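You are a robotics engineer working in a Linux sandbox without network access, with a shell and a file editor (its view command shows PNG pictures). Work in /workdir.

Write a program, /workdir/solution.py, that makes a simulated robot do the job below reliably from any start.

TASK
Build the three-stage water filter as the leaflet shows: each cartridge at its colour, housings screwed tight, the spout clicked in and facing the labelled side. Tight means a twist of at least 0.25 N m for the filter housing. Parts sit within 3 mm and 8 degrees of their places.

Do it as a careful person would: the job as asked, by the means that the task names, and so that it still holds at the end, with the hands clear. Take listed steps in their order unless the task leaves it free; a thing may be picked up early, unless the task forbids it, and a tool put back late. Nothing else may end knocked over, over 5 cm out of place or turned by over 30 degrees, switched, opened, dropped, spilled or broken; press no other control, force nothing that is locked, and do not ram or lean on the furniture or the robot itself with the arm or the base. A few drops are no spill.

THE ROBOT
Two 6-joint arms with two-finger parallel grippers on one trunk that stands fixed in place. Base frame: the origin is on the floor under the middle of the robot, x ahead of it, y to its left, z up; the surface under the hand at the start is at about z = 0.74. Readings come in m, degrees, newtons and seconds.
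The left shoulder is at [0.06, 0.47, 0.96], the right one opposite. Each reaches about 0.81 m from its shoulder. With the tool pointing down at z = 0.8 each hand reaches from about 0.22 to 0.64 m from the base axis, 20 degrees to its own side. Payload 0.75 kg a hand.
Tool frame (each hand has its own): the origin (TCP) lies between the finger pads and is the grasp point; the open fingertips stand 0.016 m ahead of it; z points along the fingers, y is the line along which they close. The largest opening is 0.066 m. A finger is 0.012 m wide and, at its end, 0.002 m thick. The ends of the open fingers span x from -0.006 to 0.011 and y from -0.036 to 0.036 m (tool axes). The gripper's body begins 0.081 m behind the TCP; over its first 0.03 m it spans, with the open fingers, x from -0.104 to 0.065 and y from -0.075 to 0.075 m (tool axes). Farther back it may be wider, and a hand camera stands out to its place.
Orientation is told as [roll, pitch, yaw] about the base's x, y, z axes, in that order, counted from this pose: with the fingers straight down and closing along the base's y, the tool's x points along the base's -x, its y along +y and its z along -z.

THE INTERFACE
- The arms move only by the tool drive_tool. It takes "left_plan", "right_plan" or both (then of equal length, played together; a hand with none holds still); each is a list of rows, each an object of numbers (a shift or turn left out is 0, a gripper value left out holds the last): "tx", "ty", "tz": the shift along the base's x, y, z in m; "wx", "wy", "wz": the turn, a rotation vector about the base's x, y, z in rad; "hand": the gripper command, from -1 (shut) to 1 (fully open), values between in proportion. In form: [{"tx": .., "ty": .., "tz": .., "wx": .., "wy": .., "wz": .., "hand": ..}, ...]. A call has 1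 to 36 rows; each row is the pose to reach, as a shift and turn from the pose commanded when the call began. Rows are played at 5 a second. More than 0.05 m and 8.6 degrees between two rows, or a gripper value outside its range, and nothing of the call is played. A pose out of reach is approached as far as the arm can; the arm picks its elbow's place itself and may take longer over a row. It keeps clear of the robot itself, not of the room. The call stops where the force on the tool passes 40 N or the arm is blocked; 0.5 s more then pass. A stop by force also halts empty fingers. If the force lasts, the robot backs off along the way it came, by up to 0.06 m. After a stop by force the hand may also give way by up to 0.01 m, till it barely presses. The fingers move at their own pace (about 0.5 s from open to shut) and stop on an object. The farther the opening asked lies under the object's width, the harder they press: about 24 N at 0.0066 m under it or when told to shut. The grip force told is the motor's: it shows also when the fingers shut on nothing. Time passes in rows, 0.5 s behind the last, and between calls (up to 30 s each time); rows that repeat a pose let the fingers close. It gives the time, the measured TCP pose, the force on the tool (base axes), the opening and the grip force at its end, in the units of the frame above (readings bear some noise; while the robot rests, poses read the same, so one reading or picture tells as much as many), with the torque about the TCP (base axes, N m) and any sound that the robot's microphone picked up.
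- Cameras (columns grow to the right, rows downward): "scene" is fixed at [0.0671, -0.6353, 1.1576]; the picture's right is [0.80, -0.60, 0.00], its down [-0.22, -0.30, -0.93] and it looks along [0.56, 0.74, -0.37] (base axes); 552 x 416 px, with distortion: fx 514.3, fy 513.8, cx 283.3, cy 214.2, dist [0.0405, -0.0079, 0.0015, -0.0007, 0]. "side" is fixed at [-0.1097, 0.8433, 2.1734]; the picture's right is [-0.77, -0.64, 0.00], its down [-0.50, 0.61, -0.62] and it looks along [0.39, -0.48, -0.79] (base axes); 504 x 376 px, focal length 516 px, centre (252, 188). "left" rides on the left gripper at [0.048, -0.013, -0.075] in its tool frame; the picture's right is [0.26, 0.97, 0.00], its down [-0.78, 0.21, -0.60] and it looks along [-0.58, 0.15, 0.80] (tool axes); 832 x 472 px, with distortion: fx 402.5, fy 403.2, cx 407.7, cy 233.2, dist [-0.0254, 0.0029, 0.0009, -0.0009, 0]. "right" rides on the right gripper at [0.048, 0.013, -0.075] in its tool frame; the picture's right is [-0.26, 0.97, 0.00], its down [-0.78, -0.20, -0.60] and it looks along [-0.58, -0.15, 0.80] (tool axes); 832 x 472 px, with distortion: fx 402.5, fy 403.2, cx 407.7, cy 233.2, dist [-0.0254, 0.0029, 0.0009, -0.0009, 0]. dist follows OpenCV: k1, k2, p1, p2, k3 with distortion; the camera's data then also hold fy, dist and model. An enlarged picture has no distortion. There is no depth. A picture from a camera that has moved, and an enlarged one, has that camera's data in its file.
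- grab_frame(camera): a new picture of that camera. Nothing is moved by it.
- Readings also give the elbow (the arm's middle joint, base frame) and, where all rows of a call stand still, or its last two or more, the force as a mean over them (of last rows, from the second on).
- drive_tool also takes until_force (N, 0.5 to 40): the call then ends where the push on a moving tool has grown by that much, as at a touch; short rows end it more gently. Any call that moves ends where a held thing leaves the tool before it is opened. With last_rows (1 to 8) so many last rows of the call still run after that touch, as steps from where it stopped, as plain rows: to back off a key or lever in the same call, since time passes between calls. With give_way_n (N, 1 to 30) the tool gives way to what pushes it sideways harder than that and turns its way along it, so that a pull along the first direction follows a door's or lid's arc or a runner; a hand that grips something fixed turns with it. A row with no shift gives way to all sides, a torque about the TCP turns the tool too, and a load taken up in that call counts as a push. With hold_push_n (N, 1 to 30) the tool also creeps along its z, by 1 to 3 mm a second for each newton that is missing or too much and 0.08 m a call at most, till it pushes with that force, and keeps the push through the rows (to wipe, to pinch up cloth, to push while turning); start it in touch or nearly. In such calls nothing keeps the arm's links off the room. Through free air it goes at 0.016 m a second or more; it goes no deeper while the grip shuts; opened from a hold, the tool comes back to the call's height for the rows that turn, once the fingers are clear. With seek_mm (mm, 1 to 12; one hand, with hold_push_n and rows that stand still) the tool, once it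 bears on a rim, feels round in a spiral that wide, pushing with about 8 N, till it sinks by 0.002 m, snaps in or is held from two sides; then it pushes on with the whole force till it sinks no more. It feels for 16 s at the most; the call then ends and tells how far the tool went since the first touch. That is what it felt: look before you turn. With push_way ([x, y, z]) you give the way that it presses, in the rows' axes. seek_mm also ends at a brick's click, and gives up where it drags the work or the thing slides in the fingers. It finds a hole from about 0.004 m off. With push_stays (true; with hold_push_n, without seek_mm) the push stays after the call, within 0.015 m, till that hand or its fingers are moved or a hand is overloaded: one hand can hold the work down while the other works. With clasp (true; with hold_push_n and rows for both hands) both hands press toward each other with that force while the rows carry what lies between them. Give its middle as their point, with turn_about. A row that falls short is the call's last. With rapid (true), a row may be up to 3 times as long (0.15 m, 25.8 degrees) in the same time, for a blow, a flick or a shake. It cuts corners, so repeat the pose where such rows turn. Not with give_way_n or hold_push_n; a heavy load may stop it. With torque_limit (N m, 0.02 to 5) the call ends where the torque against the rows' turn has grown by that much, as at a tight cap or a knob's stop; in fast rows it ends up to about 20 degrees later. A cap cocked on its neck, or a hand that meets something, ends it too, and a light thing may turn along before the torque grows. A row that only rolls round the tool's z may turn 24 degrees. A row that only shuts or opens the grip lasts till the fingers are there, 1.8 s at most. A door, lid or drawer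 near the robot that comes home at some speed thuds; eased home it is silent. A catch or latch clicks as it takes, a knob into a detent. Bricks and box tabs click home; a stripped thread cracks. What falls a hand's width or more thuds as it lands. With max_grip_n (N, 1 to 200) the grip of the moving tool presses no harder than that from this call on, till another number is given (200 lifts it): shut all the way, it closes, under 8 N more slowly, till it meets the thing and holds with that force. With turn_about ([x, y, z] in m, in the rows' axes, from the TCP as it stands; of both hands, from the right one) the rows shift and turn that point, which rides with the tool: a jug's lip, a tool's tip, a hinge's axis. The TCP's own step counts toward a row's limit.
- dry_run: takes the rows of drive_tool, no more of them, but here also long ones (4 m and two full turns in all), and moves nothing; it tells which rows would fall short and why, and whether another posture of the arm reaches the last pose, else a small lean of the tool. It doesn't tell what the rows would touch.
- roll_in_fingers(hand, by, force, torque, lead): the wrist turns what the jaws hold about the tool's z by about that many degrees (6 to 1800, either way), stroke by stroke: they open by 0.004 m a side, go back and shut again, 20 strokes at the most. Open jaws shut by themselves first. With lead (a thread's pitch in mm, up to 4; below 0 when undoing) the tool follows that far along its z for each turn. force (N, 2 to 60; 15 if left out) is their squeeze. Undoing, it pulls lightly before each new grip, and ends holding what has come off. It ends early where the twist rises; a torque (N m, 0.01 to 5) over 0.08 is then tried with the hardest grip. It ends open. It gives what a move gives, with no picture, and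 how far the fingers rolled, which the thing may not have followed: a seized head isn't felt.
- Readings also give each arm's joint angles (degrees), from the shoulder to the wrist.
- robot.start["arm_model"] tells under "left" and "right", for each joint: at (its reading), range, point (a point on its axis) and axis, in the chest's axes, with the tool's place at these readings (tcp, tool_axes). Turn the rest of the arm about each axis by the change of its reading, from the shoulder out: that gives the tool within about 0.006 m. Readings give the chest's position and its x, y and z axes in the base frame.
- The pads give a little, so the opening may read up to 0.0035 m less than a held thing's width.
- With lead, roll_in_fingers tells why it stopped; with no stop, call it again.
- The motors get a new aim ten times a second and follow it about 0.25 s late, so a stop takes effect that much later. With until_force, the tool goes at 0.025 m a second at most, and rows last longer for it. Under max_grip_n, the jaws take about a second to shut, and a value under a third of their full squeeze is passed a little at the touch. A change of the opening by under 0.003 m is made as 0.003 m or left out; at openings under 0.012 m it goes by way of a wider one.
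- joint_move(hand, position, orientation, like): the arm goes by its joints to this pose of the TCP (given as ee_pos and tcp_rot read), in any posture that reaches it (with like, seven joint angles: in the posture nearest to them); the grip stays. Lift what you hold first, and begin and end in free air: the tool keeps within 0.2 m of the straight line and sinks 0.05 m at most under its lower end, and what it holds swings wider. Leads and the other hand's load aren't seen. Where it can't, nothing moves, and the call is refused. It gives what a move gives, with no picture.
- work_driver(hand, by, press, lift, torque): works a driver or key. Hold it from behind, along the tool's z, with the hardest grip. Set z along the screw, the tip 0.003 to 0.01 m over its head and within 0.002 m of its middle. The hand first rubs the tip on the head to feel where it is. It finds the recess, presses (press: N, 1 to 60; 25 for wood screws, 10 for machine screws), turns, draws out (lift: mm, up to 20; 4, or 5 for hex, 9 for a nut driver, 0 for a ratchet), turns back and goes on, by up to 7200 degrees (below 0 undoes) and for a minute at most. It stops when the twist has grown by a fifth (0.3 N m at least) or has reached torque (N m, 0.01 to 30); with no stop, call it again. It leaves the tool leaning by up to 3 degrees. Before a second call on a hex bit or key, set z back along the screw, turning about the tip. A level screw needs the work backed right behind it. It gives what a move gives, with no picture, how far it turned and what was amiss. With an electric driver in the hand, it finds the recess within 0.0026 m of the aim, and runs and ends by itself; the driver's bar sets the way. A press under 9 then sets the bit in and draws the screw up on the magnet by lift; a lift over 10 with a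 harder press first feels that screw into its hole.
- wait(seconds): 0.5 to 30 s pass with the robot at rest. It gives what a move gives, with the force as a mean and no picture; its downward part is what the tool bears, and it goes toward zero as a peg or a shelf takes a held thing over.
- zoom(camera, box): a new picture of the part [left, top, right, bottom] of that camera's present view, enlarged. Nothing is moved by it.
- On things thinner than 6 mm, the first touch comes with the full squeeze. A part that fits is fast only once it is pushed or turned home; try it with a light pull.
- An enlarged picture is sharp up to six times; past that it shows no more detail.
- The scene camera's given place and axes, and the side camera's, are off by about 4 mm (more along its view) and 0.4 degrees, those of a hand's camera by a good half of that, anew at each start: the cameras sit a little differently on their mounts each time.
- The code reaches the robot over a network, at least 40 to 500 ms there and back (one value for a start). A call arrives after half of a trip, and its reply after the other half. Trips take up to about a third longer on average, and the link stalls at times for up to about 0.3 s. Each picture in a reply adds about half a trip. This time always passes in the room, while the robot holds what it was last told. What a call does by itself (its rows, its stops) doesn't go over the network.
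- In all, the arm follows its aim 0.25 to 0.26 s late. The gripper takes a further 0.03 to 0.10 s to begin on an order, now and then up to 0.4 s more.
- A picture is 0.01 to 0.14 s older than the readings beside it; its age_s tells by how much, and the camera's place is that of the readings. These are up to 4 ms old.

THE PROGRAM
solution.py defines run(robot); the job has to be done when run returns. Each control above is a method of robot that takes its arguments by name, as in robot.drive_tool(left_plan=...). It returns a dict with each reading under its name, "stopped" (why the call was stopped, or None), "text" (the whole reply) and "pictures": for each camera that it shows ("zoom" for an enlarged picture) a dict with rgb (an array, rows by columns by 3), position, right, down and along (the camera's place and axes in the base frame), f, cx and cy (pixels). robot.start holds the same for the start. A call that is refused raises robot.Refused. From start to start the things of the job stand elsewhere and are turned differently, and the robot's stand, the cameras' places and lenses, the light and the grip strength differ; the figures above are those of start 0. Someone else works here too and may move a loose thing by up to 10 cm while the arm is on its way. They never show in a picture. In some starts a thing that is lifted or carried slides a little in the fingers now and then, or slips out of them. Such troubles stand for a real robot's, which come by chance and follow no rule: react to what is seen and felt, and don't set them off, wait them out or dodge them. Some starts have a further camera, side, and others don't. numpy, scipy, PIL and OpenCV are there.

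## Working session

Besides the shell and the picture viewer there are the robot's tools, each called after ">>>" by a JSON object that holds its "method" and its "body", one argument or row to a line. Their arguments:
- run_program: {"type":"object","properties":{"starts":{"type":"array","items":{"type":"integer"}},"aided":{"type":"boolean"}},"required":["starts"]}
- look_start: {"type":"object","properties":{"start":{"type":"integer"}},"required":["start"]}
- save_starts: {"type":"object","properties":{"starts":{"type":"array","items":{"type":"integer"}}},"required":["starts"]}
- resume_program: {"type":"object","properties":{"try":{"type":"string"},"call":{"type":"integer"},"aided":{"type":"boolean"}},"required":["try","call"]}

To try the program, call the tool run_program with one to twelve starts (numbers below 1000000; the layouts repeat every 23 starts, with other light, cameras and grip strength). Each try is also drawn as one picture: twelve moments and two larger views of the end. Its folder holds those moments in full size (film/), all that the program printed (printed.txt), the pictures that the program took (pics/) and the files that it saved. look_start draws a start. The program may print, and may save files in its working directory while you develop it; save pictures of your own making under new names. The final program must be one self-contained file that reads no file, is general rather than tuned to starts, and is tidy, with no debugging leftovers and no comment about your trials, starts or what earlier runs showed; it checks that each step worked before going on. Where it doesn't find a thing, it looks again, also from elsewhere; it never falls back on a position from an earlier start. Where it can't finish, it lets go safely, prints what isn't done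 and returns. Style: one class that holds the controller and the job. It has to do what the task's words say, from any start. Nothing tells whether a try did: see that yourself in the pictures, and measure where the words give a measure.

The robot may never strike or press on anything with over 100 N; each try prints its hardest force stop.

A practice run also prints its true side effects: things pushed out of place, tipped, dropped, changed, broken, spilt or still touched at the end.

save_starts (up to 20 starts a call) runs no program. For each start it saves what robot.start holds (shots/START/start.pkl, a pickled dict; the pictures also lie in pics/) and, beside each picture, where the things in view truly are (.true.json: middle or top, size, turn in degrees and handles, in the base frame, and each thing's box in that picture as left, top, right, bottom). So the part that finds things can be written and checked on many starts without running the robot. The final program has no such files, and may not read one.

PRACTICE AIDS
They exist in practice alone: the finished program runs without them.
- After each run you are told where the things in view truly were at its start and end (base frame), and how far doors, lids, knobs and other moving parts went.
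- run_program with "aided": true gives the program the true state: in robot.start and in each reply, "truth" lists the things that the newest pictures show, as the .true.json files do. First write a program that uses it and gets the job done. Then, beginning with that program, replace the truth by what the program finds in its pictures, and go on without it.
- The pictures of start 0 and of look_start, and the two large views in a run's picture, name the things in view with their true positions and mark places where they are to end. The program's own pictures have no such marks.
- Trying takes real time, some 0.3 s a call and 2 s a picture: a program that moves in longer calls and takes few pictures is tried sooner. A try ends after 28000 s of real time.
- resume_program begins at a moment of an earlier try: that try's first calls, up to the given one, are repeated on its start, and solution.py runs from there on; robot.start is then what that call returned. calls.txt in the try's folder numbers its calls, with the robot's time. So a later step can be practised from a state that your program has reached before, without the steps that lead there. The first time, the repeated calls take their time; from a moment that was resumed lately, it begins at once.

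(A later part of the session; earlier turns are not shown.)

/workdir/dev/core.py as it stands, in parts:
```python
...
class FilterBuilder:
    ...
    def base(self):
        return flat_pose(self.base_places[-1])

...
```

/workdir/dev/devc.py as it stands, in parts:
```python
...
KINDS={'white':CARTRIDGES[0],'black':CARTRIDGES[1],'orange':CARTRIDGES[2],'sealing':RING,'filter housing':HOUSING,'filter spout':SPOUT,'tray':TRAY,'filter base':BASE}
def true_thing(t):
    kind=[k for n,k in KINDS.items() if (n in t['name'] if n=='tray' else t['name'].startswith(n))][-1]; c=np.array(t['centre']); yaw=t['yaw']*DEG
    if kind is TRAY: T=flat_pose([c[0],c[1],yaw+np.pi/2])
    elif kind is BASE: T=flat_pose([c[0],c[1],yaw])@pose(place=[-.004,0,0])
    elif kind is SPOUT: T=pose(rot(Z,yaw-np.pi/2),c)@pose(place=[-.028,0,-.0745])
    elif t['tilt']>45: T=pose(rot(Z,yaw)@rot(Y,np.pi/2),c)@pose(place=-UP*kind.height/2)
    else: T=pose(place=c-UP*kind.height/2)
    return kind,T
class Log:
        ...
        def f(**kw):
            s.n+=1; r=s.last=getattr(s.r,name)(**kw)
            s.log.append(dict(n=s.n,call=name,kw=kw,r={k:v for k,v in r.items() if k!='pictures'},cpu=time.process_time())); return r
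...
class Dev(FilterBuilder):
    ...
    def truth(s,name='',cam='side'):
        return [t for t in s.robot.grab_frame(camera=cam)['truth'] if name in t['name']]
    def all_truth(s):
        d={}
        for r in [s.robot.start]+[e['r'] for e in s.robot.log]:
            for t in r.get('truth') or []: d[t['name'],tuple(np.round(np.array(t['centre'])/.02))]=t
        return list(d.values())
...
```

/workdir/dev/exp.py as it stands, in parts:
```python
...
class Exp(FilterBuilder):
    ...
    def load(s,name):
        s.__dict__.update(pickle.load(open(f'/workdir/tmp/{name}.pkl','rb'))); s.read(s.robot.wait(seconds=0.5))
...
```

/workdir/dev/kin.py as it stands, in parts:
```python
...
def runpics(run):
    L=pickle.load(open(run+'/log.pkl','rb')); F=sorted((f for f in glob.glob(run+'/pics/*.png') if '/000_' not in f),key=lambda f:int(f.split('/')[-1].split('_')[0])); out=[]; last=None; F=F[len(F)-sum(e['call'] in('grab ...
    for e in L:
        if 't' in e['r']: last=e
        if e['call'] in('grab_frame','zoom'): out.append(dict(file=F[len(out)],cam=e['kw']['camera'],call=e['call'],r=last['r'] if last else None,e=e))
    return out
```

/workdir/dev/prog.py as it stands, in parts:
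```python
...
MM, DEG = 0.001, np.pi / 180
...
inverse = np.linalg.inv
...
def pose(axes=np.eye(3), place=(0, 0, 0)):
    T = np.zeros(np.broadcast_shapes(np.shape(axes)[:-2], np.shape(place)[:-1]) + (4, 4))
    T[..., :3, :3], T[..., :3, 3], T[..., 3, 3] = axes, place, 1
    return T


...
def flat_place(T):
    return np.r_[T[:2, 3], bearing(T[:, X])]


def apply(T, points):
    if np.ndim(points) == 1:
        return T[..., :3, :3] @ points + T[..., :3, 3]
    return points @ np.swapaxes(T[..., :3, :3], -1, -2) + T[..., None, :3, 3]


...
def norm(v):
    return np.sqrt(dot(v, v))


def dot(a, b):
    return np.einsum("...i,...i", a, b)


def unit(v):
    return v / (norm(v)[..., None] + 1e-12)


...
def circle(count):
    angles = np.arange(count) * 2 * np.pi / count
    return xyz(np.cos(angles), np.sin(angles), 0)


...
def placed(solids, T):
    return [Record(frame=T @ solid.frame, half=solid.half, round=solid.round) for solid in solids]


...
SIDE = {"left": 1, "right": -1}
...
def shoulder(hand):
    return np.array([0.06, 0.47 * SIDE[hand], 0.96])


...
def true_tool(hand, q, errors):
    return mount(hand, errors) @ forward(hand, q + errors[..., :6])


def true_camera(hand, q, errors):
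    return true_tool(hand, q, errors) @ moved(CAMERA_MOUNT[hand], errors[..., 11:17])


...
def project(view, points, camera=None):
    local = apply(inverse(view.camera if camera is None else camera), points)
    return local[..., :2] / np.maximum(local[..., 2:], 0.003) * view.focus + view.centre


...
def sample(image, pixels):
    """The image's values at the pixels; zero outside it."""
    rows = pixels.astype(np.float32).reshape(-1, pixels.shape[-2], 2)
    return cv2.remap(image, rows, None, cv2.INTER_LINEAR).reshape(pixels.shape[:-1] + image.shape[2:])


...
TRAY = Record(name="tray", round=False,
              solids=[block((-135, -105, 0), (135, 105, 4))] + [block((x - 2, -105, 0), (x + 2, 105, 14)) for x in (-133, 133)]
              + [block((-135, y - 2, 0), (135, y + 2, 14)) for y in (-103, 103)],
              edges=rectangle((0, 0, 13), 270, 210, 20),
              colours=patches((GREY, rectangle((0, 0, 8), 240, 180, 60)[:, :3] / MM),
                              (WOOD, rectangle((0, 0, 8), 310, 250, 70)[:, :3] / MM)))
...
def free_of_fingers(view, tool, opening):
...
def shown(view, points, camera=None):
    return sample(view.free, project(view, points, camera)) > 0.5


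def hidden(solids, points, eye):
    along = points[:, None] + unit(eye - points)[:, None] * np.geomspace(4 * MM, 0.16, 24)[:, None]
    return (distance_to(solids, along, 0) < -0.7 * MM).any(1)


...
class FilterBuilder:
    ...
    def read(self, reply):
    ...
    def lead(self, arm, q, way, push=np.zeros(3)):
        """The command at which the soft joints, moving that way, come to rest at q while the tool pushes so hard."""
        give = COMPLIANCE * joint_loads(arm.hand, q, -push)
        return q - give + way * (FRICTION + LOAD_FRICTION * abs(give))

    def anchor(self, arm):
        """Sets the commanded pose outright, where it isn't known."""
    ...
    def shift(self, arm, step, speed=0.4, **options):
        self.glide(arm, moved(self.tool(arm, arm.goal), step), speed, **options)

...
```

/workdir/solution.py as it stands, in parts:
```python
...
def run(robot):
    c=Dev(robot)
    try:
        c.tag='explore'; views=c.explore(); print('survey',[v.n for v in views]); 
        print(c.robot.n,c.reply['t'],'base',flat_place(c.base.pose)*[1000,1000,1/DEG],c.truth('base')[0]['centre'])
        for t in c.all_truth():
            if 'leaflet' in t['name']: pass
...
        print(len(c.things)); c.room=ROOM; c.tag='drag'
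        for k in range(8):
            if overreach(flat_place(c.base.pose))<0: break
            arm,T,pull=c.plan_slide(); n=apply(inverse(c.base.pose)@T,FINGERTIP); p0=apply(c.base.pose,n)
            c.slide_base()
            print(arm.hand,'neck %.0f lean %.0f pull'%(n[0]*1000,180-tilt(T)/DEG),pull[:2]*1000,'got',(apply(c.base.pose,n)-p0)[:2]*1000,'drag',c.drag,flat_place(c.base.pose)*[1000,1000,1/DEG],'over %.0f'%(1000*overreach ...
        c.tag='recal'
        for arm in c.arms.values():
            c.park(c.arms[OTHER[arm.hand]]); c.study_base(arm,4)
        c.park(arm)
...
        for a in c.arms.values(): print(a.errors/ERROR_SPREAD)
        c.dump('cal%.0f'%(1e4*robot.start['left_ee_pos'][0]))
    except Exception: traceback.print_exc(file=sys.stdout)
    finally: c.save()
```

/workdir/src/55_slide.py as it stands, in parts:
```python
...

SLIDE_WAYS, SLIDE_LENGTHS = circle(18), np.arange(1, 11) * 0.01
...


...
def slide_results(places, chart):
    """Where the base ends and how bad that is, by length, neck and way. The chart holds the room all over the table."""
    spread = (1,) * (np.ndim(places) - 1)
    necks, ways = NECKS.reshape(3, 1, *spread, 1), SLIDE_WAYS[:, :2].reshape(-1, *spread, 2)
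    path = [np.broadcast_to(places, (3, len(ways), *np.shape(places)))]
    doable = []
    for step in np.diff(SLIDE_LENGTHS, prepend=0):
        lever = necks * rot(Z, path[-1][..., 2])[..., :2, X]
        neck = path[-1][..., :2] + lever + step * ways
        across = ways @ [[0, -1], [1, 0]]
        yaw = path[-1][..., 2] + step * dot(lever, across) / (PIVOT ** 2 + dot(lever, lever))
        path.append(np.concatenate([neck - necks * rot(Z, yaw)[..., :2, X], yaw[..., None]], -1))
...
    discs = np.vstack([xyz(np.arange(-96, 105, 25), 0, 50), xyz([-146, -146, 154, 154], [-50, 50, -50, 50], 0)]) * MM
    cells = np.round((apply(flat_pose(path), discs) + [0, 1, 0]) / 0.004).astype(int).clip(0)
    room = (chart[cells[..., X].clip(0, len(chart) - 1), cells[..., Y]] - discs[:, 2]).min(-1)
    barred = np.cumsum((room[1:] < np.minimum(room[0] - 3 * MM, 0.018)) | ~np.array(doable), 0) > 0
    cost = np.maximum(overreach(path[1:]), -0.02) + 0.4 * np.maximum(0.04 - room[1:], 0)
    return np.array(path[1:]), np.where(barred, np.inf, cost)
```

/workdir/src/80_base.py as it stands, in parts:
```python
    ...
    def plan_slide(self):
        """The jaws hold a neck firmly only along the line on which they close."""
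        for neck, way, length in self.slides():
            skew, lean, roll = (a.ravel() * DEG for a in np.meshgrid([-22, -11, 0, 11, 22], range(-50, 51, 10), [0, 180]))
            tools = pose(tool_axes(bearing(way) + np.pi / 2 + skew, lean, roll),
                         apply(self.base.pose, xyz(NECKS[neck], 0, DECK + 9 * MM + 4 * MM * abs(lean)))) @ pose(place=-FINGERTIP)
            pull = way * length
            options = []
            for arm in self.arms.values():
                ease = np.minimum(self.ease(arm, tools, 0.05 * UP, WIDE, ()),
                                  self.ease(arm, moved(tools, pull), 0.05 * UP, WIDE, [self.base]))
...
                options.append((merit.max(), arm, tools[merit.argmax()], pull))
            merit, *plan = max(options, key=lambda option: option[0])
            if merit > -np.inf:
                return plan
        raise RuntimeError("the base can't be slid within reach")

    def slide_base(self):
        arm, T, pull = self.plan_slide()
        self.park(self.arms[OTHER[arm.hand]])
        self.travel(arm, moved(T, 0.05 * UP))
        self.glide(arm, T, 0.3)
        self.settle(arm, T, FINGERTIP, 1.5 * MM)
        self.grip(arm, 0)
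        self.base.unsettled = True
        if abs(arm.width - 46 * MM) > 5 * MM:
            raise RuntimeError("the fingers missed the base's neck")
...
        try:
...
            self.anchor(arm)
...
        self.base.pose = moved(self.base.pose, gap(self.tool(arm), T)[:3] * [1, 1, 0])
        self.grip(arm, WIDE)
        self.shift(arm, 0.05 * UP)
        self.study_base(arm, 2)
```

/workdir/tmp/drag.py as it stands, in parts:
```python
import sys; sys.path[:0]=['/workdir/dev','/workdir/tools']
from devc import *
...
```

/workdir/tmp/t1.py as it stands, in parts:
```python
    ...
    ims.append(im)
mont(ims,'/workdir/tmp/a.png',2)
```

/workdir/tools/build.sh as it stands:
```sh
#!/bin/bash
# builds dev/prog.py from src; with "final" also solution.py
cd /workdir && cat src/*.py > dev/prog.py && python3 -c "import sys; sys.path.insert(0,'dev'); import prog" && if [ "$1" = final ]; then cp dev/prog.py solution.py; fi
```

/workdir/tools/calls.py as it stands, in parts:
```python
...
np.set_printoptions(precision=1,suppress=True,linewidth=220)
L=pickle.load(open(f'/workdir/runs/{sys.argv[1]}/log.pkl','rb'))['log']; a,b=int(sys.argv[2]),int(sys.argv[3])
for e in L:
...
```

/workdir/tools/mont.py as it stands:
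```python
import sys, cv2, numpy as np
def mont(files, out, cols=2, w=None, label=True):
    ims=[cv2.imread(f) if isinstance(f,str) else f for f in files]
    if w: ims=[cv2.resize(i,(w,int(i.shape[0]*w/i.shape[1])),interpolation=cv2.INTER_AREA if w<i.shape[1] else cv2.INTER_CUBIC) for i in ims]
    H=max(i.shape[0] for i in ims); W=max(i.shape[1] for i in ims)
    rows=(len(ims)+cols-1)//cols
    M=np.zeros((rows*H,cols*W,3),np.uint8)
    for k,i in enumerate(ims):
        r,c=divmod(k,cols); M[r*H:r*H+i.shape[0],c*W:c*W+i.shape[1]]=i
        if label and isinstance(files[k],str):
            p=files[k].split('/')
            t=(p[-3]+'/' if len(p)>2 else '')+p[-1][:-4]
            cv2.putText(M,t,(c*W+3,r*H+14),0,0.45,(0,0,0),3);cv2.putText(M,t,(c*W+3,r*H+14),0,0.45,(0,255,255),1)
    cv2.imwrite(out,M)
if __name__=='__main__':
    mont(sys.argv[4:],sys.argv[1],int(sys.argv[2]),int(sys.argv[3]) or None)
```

```bash
cd /workdir && python3 - <<'EOF'
p='/workdir/src/80_base.py'; s=open(p).read()
s=s.replace('''                merit = np.where(ease > 0.2, ease - abs(skew) - 0.3 * abs(lean), -np.inf)
''','''                waist_lever = abs(np.cross(tools[0, :3, 3] - shoulder(arm.hand), way)[Z])
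                merit = np.where(ease > 0.2, ease - abs(skew) - 0.3 * abs(lean) - 5 * waist_lever, -np.inf)
''')
a=s.index("        self.shift(arm, pull, 0.25"); b=s.index("        self.base.pose = moved")
s=s[:a]+'''        offset = np.cross(T[:3, 3] - self.base.pose[:3, 3], unit(pull))[Z]
        share = unit(pull) / np.hypot(1, offset / PIVOT)
        try:
            self.shift(arm, pull, 0.14, push=self.drag * share)
            self.drag = min(range(12, 28), key=lambda force: norm(self.lead(arm, arm.q, arm.way, force * share) - arm.command))
            self.anchor(arm)
        except RuntimeError:
            self.drag = min(self.drag + 5, 28)
'''+s[b:]
open(p,'w').write(s)
p='/workdir/src/55_slide.py'; s=open(p).read()
s=s.replace("np.arange(1, 11) * 0.01\n","np.arange(1, 11) * 0.01\nPIVOT = 0.11\n").replace("(0.11 ** 2 +","(PIVOT ** 2 +")
s=s.replace('''        reach.append(np.min([norm(neck + lean * across - shoulder(hand)[:2]) for hand in SIDE for lean in (-0.14, 0, 0.14)], 0))
''','''        share = 1 / np.hypot(1, dot(lever, across) / PIVOT)
        doable.append(np.any([(norm(out + lean * across) < 0.61) & (abs(dot(out, across)) * share < 0.42)
                              for out in (neck - shoulder(hand)[:2] for hand in SIDE) for lean in (-0.14, 0, 0.14)], 0))
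''').replace("    reach = []\n","    doable = []\n").replace("(np.array(reach) > 0.61)","~np.array(doable)")
open(p,'w').write(s)
p='/workdir/solution.py'; s=open(p).read()
s=s.replace("print(t)","pass").replace("        print([(s.hand[0],s.score,int(s.trust*100)) for s in c.sightings]); print(c.robot.n","        print(c.robot.n").replace("print([(s.hand[0],s.score,int(s.trust*100)) for s in c.sightings])","print(sorted(int(s.trust*100) for s in c.sightings)[:5],flat_place(c.base.pose@pose(place=[.004,0,0]))*[1000,1000,1/DEG])")
open(p,'w').write(s)
EOF
tools/build.sh; python3 tmp/drag.py
```

```text
0 [ 348.83    8.62 -125.02] over -12 ['r n64 100@-160 l40', 'r n64 80@-120 l20', 'l n-104 100@80 l30', 'r n64 80@-120 l0', 'l n-104 80@120 l10'] 2.1s
1 [341.97  35.02 -71.54] over -18 ['l n-104 100@100 l0', 'l n64 100@180 l30', 'r n64 100@-140 l40'] 1.6s
2 [361.32 -10.88 144.83] over 1 ['l n64 80@180 l30', 'l n64 100@160 l0', 'l n64 100@-120 l0', 'r n-20 40@-140 l20', 'r n-104 20@0 l0', 'r n-104 20@180 l0', 'r n-104 20@0 l0', 'r n-104 20@180 l0'] 2.8s
3 [366.78 -19.23 144.27] over -0 ['l n64 80@100 l30', 'l n64 100@160 l40', 'r n-20 100@-100 l40', 'r n-104 40@-160 l10'] 1.5s
4 [ 342.81  -42.56 -106.03] over -23 ['l n-104 100@180 l40', 'l n-104 100@180 l10'] 0.8s
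5 [364.6  -35.15 -44.52] over -20 ['r n64 100@-120 l30', 'r n-104 100@120 l0', 'r n-104 80@80 l0'] 1.4s
6 [323.27  34.53 -74.96] over -26 ['l n-104 100@140 l0', 'l n64 100@-80 l40', 'r n64 100@-160 l30', 'r n64 80@180 l0'] 1.8s
7 [364.1  -16.82 142.56] over -3 ['l n64 100@180 l40', 'l n64 100@180 l10', 'l n64 80@-160 l0', 'r n64 60@-120 l30', 'l n-20 20@100 l20', 'r n-104 20@-100 l0'] 2.1s
8 [337.9   -2.69 -63.06] over -27 ['r n-20 100@-160 l40', 'r n64 80@180 l0'] 0.9s
9 [261.46 -67.74  90.44] over -2 ['r n-20 20@180 l20', 'r n-20 100@180 l10', 'r n64 100@-160 l20', 'l n64 100@160 l10'] 1.7s
10 [338.97 -54.95 -83.32] over -20 ['l n-104 100@180 l40', 'r n64 100@180 l0', 'l n-104 100@180 l0'] 1.0s
11 [323.31  35.26 -72.94] over -27 ['l n-20 80@160 l20', 'r n64 100@-160 l30', 'r n64 60@-160 l0'] 1.4s
12 [ 320.95   22.14 -115.84] over -14 ['l n64 100@180 l10', 'l n-104 100@100 l40', 'l n-20 20@140 l0', 'l n64 100@-120 l0', 'l n64 80@-80 l0', 'l n-104 100@160 l0'] 2.4s
13 [326.91  19.57 -90.26] over -24 ['l n-20 100@180 l40', 'l n-20 100@180 l10', 'r n-20 60@-160 l30'] 1.1s
14 [ 317.97    7.09 -104.66] over -31 ['r n64 100@-120 l20', 'l n-104 100@160 l40', 'l n-104 100@140 l0'] 1.2s
15 [355.1  -41.27 -55.33] over -21 ['l n-104 100@140 l40', 'l n-104 100@100 l0', 'r n64 100@-100 l50', 'r n64 80@-140 l10'] 1.9s
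16 [329.42  73.69 -57.38] over -9 ['l n-104 100@140 l0', 'l n-104 100@120 l0', 'l n64 100@-100 l0', 'l n64 100@-160 l0'] 2.0s
17 [346.28   8.77 -63.6 ] over -29 ['r n64 100@180 l20', 'r n64 80@180 l0'] 0.9s
18 [ 356.95  -52.39 -106.36] over -21 ['r n-20 100@-160 l50', 'r n-20 60@-140 l20'] 0.9s
19 [358.41 -31.12 -48.17] over -19 ['l n-104 100@160 l0', 'r n64 100@-100 l40', 'r n64 80@-160 l10'] 1.5s
```

>>> {"method": "run_program", "body": {
  "starts": [0,4,7,9],
  "aided": true
}}

```text
start 0: the program ran to its end; ended at 494 s after 191 calls; force stops 0; side effects: none; picture: runs/019_start0/film.png
truly, at the start (base frame, m): filter base middle [0.503, 0.04, 0.77], turned 151.0 degrees; sealing ring middle [0.477, 0.268, 0.753], turned -80.0 degrees; white filter cartridge middle [0.634, 0.392, 0.79], turned -80.0 degrees; sealing ring middle [0.564, 0.283, 0.753], turned -80.0 degrees; black filter cartridge middle [0.461, 0.361, 0.79], turned -80.0 degrees; sealing ring middle [0.651, 0.298, 0.753], turned -80.0 degrees; orange filter cartridge middle [0.548, 0.377, 0.79], turned -80.0 degrees; filter housing middle [0.346, -0.211, 0.768], turned -125.0 degrees; filter housing middle [0.575, -0.196, 0.801], turned -87.0 degrees; filter housing middle [0.663, -0.192, 0.801], turned -87.0 degrees; filter spout middle [0.579, -0.296, 0.818], turned -87.0 degrees; cartridge tray middle [0.556, 0.327, 0.747], turned -80.0 degrees; housing tray middle [0.577, -0.241, 0.751], turned -87.0 degrees
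truly, at the end (base frame, m): filter base middle [0.323, 0.01, 0.77], turned -121.0 degrees; sealing ring middle [0.477, 0.268, 0.753], turned -80.0 degrees; white filter cartridge middle [0.634, 0.392, 0.79], turned -80.0 degrees; sealing ring middle [0.564, 0.283, 0.753], turned -80.0 degrees; black filter cartridge middle [0.461, 0.361, 0.79], turned -80.0 degrees; sealing ring middle [0.651, 0.298, 0.753], turned -80.0 degrees; orange filter cartridge middle [0.548, 0.377, 0.79], turned -80.0 degrees; filter housing middle [0.346, -0.211, 0.768], turned -125.0 degrees; filter housing middle [0.575, -0.196, 0.801], turned -87.0 degrees; filter housing middle [0.663, -0.192, 0.801], turned -87.0 degrees; filter spout middle [0.579, -0.296, 0.818], turned -87.0 degrees; cartridge tray middle [0.556, 0.327, 0.747], turned -80.0 degrees
survey [6, 8, 10, 12, 14, 16, 18, 37, 39, 41, 43, 45]
60 164.9 base [513.47  43.15 151.84] [0.503, 0.04, 0.77]
13
left neck 64 lean 0 pull [-100.    0.] got [-102.05   -6.85] drag 16 [415.17  44.7  160.08] over 91
left neck 64 lean 0 pull [-17.36 -98.48] got [-14.75 -97.21] drag 17 [403.97 -36.62 174.7 ] over 61
left neck -104 lean 40 pull [17.36 98.48] got [ 9.76 95.24] drag 20 [ 416.59   22.99 -165.51] over 67
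left neck 64 lean 20 pull [ 10.42 -59.09] got [ 10.79 -59.57] drag 19 [ 422.84  -24.34 -153.81] over 85
left neck -104 lean 30 pull [-93.97  34.2 ] got [-79.09  39.61] drag 27 [ 357.71   -6.04 -139.74] over 4
left neck 64 lean 20 pull [ 10.   -17.32] got [ 12.41 -18.48] drag 24 [ 367.52  -21.63 -136.25] over 13
left neck -104 lean 0 pull [-61.28  51.42] got [-58.59  55.54] drag 25 [ 332.3    15.63 -119.85] over -14
[49, 74, 80, 80, 84] [ 330.46   12.69 -119.82]
[ 2.4   0.8   0.36 -1.71 -0.15  1.16  0.39  1.41  0.03 -0.68 -1.72 -0.43  0.16  0.52  0.   -0.42  0.09]
[ 0.49  0.44  0.2   0.57 -3.14  0.77 -0.39 -1.41 -0.21  0.32 -0.89  0.16  0.58  0.13 -1.74 -0.    0.03]
DUMP cal4297 191
cpu 17 calls 191 t 494

start 4: the program ran to its end; ended at 292 s after 113 calls; force stops 0; side effects: none; picture: runs/019_start4/film.png
truly, at the start (base frame, m): filter base middle [0.482, -0.003, 0.77], turned -146.0 degrees; sealing ring middle [0.489, 0.333, 0.753], turned -88.0 degrees; white filter cartridge middle [0.661, 0.434, 0.79], turned -88.0 degrees; sealing ring middle [0.576, 0.336, 0.753], turned -88.0 degrees; black filter cartridge middle [0.485, 0.428, 0.79], turned -88.0 degrees; sealing ring middle [0.664, 0.339, 0.753], turned -88.0 degrees; orange filter cartridge middle [0.573, 0.431, 0.79], turned -88.0 degrees; filter housing middle [0.467, -0.213, 0.801], turned -87.0 degrees; filter housing middle [0.555, -0.209, 0.801], turned -87.0 degrees; filter housing middle [0.643, -0.204, 0.801], turned -87.0 degrees; filter spout middle [0.559, -0.309, 0.818], turned -87.0 degrees
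truly, at the end (base frame, m): filter base middle [0.351, 0.014, 0.77], turned -115.0 degrees; sealing ring middle [0.489, 0.333, 0.753], turned -88.0 degrees; white filter cartridge middle [0.661, 0.434, 0.79], turned -88.0 degrees; sealing ring middle [0.576, 0.336, 0.753], turned -88.0 degrees; black filter cartridge middle [0.485, 0.428, 0.79], turned -88.0 degrees; sealing ring middle [0.664, 0.339, 0.753], turned -88.0 degrees; orange filter cartridge middle [0.573, 0.431, 0.79], turned -88.0 degrees; filter housing middle [0.467, -0.213, 0.801], turned -87.0 degrees; filter housing middle [0.555, -0.209, 0.801], turned -87.0 degrees; filter housing middle [0.643, -0.204, 0.801], turned -87.0 degrees; filter spout middle [0.559, -0.309, 0.818], turned -87.0 degrees; cartridge tray middle [0.575, 0.381, 0.747], turned -88.0 degrees; housing tray middle [0.557, -0.254, 0.751], turned -87.0 degrees
survey [6, 8, 10, 12, 14, 32, 35, 37, 39, 41]
58 145.0 base [ 486.33   -2.57 -146.29] [0.482, -0.003, 0.77]
13
left neck -104 lean 50 pull [-100.    0.] got [-84.57  13.62] drag 27 [ 417.23   -7.18 -133.1 ] over 38
left neck -104 lean 10 pull [-93.97  34.2 ] got [-90.    40.95] drag 27 [ 353.83   15.69 -115.31] over -4
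[46, 60, 82, 86, 92] [ 352.07   12.67 -115.36]
[-0.63 -0.75  0.75  0.43 -0.88  0.08 -0.01 -0.64  0.23  0.1   0.73 -0.97 -0.28 -0.4  -0.46 -0.4   0.04]
[ 0.54  0.33  0.04 -0.98  0.34  0.31  0.01  0.64 -0.23 -0.82 -1.12  0.41  0.61 -0.69 -0.57  0.26 -0.01]
DUMP cal2693 113
cpu 9 calls 113 t 292

start 7: the program ran to its end; ended at 542 s after 199 calls; force stops 0; side effects: none; picture: runs/019_start7/film.png
truly, at the start (base frame, m): filter base middle [0.599, 0.035, 0.77], turned 71.0 degrees; sealing ring middle [0.464, 0.331, 0.753], turned -94.0 degrees; white filter cartridge middle [0.646, 0.414, 0.79], turned -94.0 degrees; sealing ring middle [0.552, 0.325, 0.753], turned -94.0 degrees; black filter cartridge middle [0.47, 0.426, 0.79], turned -94.0 degrees; sealing ring middle [0.64, 0.319, 0.753], turned -94.0 degrees; orange filter cartridge middle [0.558, 0.42, 0.79], turned -94.0 degrees; filter housing middle [0.492, -0.257, 0.772], turned 2.0 degrees; filter housing middle [0.546, -0.24, 0.801], turned -98.0 degrees; filter housing middle [0.634, -0.252, 0.801], turned -98.0 degrees; filter spout middle [0.532, -0.339, 0.818], turned -98.0 degrees; cartridge tray middle [0.555, 0.37, 0.747], turned -94.0 degrees; housing tray middle [0.541, -0.285, 0.751], turned -98.0 degrees
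truly, at the end (base frame, m): filter base middle [0.273, -0.066, 0.77], turned 88.0 degrees; sealing ring middle [0.464, 0.331, 0.753], turned -94.0 degrees; white filter cartridge middle [0.646, 0.414, 0.79], turned -94.0 degrees; sealing ring middle [0.552, 0.325, 0.753], turned -94.0 degrees; black filter cartridge middle [0.47, 0.426, 0.79], turned -94.0 degrees; sealing ring middle [0.64, 0.319, 0.753], turned -94.0 degrees; orange filter cartridge middle [0.558, 0.42, 0.79], turned -94.0 degrees; filter housing middle [0.492, -0.257, 0.772], turned 2.0 degrees; filter housing middle [0.546, -0.24, 0.801], turned -98.0 degrees; filter housing middle [0.634, -0.252, 0.801], turned -98.0 degrees; filter spout middle [0.532, -0.339, 0.818], turned -98.0 degrees; cartridge tray middle [0.555, 0.37, 0.747], turned -94.0 degrees; housing tray middle [0.541, -0.285, 0.751], turned -98.0 degrees
survey [6, 8, 10, 12, 14, 42, 44, 46, 49, 51]
68 195.2 base [600.98  31.31  70.5 ] [0.599, 0.035, 0.77]
13
left neck 64 lean 40 pull [-80.   0.] got [-61.82   9.27] drag 27 [551.7   37.52  82.08] over 240
left neck 64 lean 30 pull [-100.    0.] got [-99.73   1.36] drag 27 [470.5   39.01  98.73] over 174
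right neck -20 lean 40 pull [-93.97 -34.2 ] got [-95.96 -31.23] drag 26 [379.11   7.96  85.62] over 116
right neck -20 lean 0 pull [-75.18 -27.36] got [-83.41 -20.53] drag 23 [299.25 -13.17  75.27] over 68
right neck -104 lean 0 pull [ 17.36 -98.48] got [  24.43 -102.08] drag 19 [ 304.77 -112.11   85.85] over 51
left neck 64 lean 0 pull [-30.    51.96] got [-35.21  49.78] drag 17 [275.8  -62.47  91.45] over 3
left neck 64 lean 0 pull [18.79 -6.84] got [19.99 -5.77] drag 17 [292.89 -68.25  88.85] over 7
right neck -20 lean 10 pull [-20.   0.] got [-17.31  -0.85] drag 19 [275.99 -69.11  87.69] over 2
[60, 70, 76, 79, 82] [275.93 -65.5   87.62]
[-1.43  1.39 -0.93  1.35 -0.64  0.5  -0.2  -0.8  -1.07  0.38 -1.8  -0.76 -0.67  0.86  0.25 -0.69  0.1 ]
[-0.01 -0.38  0.51 -0.27 -0.45 -0.86  0.2   0.8  -0.3   0.37  0.32  0.25  0.39 -1.35 -0.13 -0.36 -0.09]
DUMP cal3854 199
cpu 20 calls 199 t 542

start 9: the program ran to its end; ended at 141 s after 60 calls; force stops 0; side effects: none; picture: runs/019_start9/film.png
truly, at the start (base frame, m): filter base middle [0.53, -0.05, 0.77], turned 63.0 degrees; sealing ring middle [0.464, 0.248, 0.753], turned -96.0 degrees; white filter cartridge middle [0.649, 0.322, 0.79], turned -96.0 degrees; sealing ring middle [0.551, 0.238, 0.753], turned -96.0 degrees; black filter cartridge middle [0.474, 0.342, 0.79], turned -96.0 degrees; sealing ring middle [0.639, 0.228, 0.753], turned -96.0 degrees; orange filter cartridge middle [0.562, 0.332, 0.79], turned -96.0 degrees; filter housing middle [0.451, -0.342, 0.772], turned 90.0 degrees; filter housing middle [0.553, -0.296, 0.801], turned -95.0 degrees; filter housing middle [0.641, -0.303, 0.801], turned -95.0 degrees; filter spout middle [0.543, -0.395, 0.818], turned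 -95.0 degrees
truly, at the end (base frame, m): filter base middle [0.53, -0.05, 0.77], turned 63.0 degrees; sealing ring middle [0.464, 0.248, 0.753], turned -96.0 degrees; white filter cartridge middle [0.649, 0.322, 0.79], turned -96.0 degrees; sealing ring middle [0.551, 0.238, 0.753], turned -96.0 degrees; black filter cartridge middle [0.474, 0.342, 0.79], turned -96.0 degrees; sealing ring middle [0.639, 0.228, 0.753], turned -96.0 degrees; orange filter cartridge middle [0.562, 0.332, 0.79], turned -96.0 degrees; filter housing middle [0.451, -0.342, 0.772], turned 90.0 degrees; filter housing middle [0.553, -0.296, 0.801], turned -95.0 degrees; filter housing middle [0.641, -0.303, 0.801], turned -95.0 degrees; filter spout middle [0.543, -0.395, 0.818], turned -95.0 degrees; housing tray middle [0.549, -0.34, 0.751], turned -95.0 degrees; cartridge tray middle [0.556, 0.283, 0.747], turned -96.0 degrees
survey [6, 8, 10, 12, 14, 32, 35, 37, 39, 41]
59 141.2 base [525.26 -56.13  62.85] [0.53, -0.05, 0.77]
Traceback (most recent call last):
  File "solution.py", line 10, in run
    elif 'base' not in t['name']: c.add(*true_thing(t))
                                         ~~~~~~~~~~^^^
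  File "/workdir/dev/devc.py", line 6, in true_thing
    kind=[k for n,k in KINDS.items() if (n in t['name'] if n=='tray' else t['name'].startswith(n))][-1]; c=np.array(t['centre']); yaw=t['yaw']*DEG
         ~~~~~~~~~~~~~~~~~~~~~~~~~~~~~~~~~~~~~~~~~~~~~~~~~~~~~~~~~~~~~~~~~~~~~~~~~~~~~~~~~~~~~~~~~~^^^^
IndexError: list index out of range
cpu 4 calls 60 t 141
```

```bash
cd /workdir && cat > dev/off.py <<'EOF'
import sys; sys.path[:0]=['/workdir/dev','/workdir/tools']
from devc import *
import glob, json
from mont import mont
def loadpic(f):
    p=json.load(open(f[:-4]+'.json')); p={k:(np.array(v,float) if isinstance(v,list) else v) for k,v in p.items()}; p['rgb']=cv2.imread(f)[:,:,::-1].copy(); return p
class Run:
    def __init__(s,name):
        s.name=name; s.dir='/workdir/runs/'+name; s.__dict__.update(pickle.load(open(s.dir+'/log.pkl','rb')))
        F=sorted((f for f in glob.glob(s.dir+'/pics/*.png') if '/000_' not in f),key=lambda f:int(f.split('/')[-1].split('_')[0]))
        N=[e['n'] for e in s.log if e['call'] in('grab_frame','zoom')]; s.files=dict(zip(N,F[len(F)-len(N):])); s.m={m['n']:m for m in s.meta if m['n']}
    def view(s,n,final=False):
        m=s.m[n]; p=loadpic(s.files[n]); err=s.errors[m['hand']] if final else m['errors']
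        K=np.array([[p["f"],0,p["cx"]],[0,p.get("fy",p["f"]),p["cy"]],[0,0,1]]); rgb=p['rgb']
        if 'dist' in p: rgb=cv2.remap(rgb,*cv2.initUndistortRectifyMap(K,p['dist'],None,K,rgb.shape[1::-1],cv2.CV_32FC1),cv2.INTER_CUBIC,borderMode=cv2.BORDER_REPLICATE)
        v=Record(n=n,arm=Record(hand=m['hand'],errors=err),q=m['q'],camera=true_camera(m['hand'],m['q'],err),tool=true_tool(m['hand'],m['q'],err),rgb=rgb,focus=K.diagonal()[:2],centre=K[:2,2],m=m)
        v.free=free_of_fingers(v,v.tool,m['width']); return v
    def survey(s): return [s.view(n,True) for n,m in s.m.items() if m['tag']=='explore' and not m['zoom']]
    def things(s):
        d={}
        for m in s.meta:
            if m['tag'] in('start','explore'):
                for t in m['truth'] or []:
                    if known(t): d[t['name'],tuple(np.round(np.array(t['centre'])/.02))]=t
        return [Record(kind=k,pose=T) for k,T in map(true_thing,d.values())]
def patch(v,centre,size,pts=(),out=260,label='',cols=None):
    u=project(v,np.array([centre]))[0]; r=size/2*v.focus[0]/apply(inverse(v.camera),centre)[2]; k=out/(2*r)
    M=np.array([[k,0,out/2-k*u[0]],[0,k,out/2-k*u[1]]]); im=cv2.warpAffine(np.ascontiguousarray(v.rgb[...,::-1]),M,(out,out),flags=cv2.INTER_CUBIC)
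    for i,p in enumerate(np.reshape(pts,(-1,2))): cv2.circle(im,tuple(np.round(M@[*p,1]).astype(int).clip(-9999,9999).tolist()),1,(0,255,0) if cols is None else cols[i],-1)
    cv2.putText(im,label,(2,12),0,.4,(0,0,0),3); cv2.putText(im,label,(2,12),0,.4,(0,255,255),1); return im
def sheet(ims,cols,out='/workdir/tmp/a.png'):
    ims=list(ims); ims+=[ims[0]*0]*(-len(ims)%cols); cv2.imwrite(out,np.vstack([np.hstack(ims[i:i+cols]) for i in range(0,len(ims),cols)]))
EOF
python3 - <<'EOF'
p='/workdir/dev/devc.py'; s=open(p).read()
s=s.replace("def true_thing(t):","def known(t): return any((n in t['name'] if n=='tray' else t['name'].startswith(n)) for n in KINDS)\ndef true_thing(t):")
s=s.replace("for t in r.get('truth') or []: d[","for t in filter(known,r.get('truth') or []): d[")
open(p,'w').write(s)
EOF
cat > tmp/col.py <<'EOF'
import sys; sys.path.insert(0,'/workdir/dev')
from off import *
S={}
for name in ['019_start0','019_start4','019_start7','019_start9','018_start12']:
    R=Run(name); th=R.things(); print(name,{(t['name'],tuple(t['centre'])) for e in R.log for t in e['r'].get('truth') or [] if not known(t)})
    for v in R.survey():
        for t in th:
            pts=apply(t.pose,t.kind.colours[:,:3]); others=[s for o in th if o is not t and o.kind is not TRAY for s in placed(o.kind.solids,o.pose)]
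            ok=shown(v,pts)&~hidden(others,pts,v.camera[:3,3])&(norm(pts-v.camera[:3,3])<.5)
            for c,k in zip(sample(v.rgb,project(v,pts))[ok],t.kind.colours[ok,3]): S.setdefault((t.kind.name,int(k)),[]).append(c)
for k,c in S.items():
    r,g,b=np.array(c,float).T+4
    print('%-26s'%(k,),len(r),'G',np.percentile(g,[10,30,50,70,90]).round(),'lnR/G',np.percentile(np.log(r/g),[10,30,50,70,90]),'lnG/B',np.percentile(np.log(g/b),[10,30,50,70,90]))
EOF
python3 tmp/col.py
```

```text
019_start0 {('water filter leaflet', (0.834, 0.026, 0.873))}
019_start4 {('water filter leaflet', (0.835, 0.05, 0.873))}
019_start7 {('water filter leaflet', (0.809, 0.057, 0.873))}
019_start9 {('notched collar', (0.525, -0.602, 0.548)), ('thumb nut', (0.41, -0.54, 0.549)), ('water filter leaflet', (0.83, -0.053, 0.873))}
018_start12 {('water filter leaflet', (0.835, 0.05, 0.873))}
('sealing ring', 0)        819 G [ 58.  73.  89. 110. 157.] lnR/G [0.02 0.19 0.42 0.69 0.86] lnG/B [-0.03 -0.01  0.03  0.06  0.11]
('white cartridge', 4)     144 G [100. 117. 132. 149. 249.] lnR/G [0.   0.09 0.14 0.17 0.2 ] lnG/B [0.01 0.09 0.13 0.16 0.21]
('black cartridge', 3)     173 G [ 24.  31.  38.  52. 133.] lnR/G [-0.01  0.01  0.05  0.12  0.18] lnG/B [-0.04  0.    0.03  0.15  0.21]
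('orange cartridge', 1)    176 G [ 51.  64.  76. 140. 212.] lnR/G [0.19 0.47 0.59 0.63 0.66] lnG/B [0.22 0.73 0.88 0.99 1.1 ]
('tray', 5)                552 G [125. 147. 156. 169. 199.] lnR/G [-0.04 -0.03 -0.02 -0.01  0.01] lnG/B [-0.04 -0.03 -0.01  0.    0.02]
('tray', 6)                523 G [157. 175. 190. 209. 237.] lnR/G [0.06 0.13 0.16 0.18 0.21] lnG/B [0.2  0.27 0.3  0.34 0.38]
('base', 3)                56 G [ 65.  94. 112. 160. 236.] lnR/G [-0.02 -0.01  0.    0.    0.01] lnG/B [-0.03 -0.02  0.    0.02  0.03]
('base', 1)                47 G [134. 151. 157. 197. 235.] lnR/G [0.   0.1  0.24 0.37 0.46] lnG/B [0.   0.07 0.26 0.44 0.76]
('base', 5)                175 G [109. 147. 184. 227. 257.] lnR/G [-0.03 -0.02 -0.01  0.    0.02] lnG/B [-0.03 -0.01  0.    0.01  0.05]
('base', 4)                44 G [217. 235. 254. 258. 259.] lnR/G [-0.01 -0.   -0.    0.    0.01] lnG/B [-0.01  0.    0.    0.01  0.02]
('housing', 2)             751 G [ 57.  84. 107. 124. 146.] lnR/G [-0.51 -0.38 -0.26 -0.1  -0.03] lnG/B [-0.47 -0.42 -0.34 -0.15 -0.03]
('spout', 5)               158 G [ 68.  89. 112. 121. 145.] lnR/G [-0.06 -0.04 -0.02 -0.01  0.06] lnG/B [-0.05 -0.03  0.    0.01  0.09]
```

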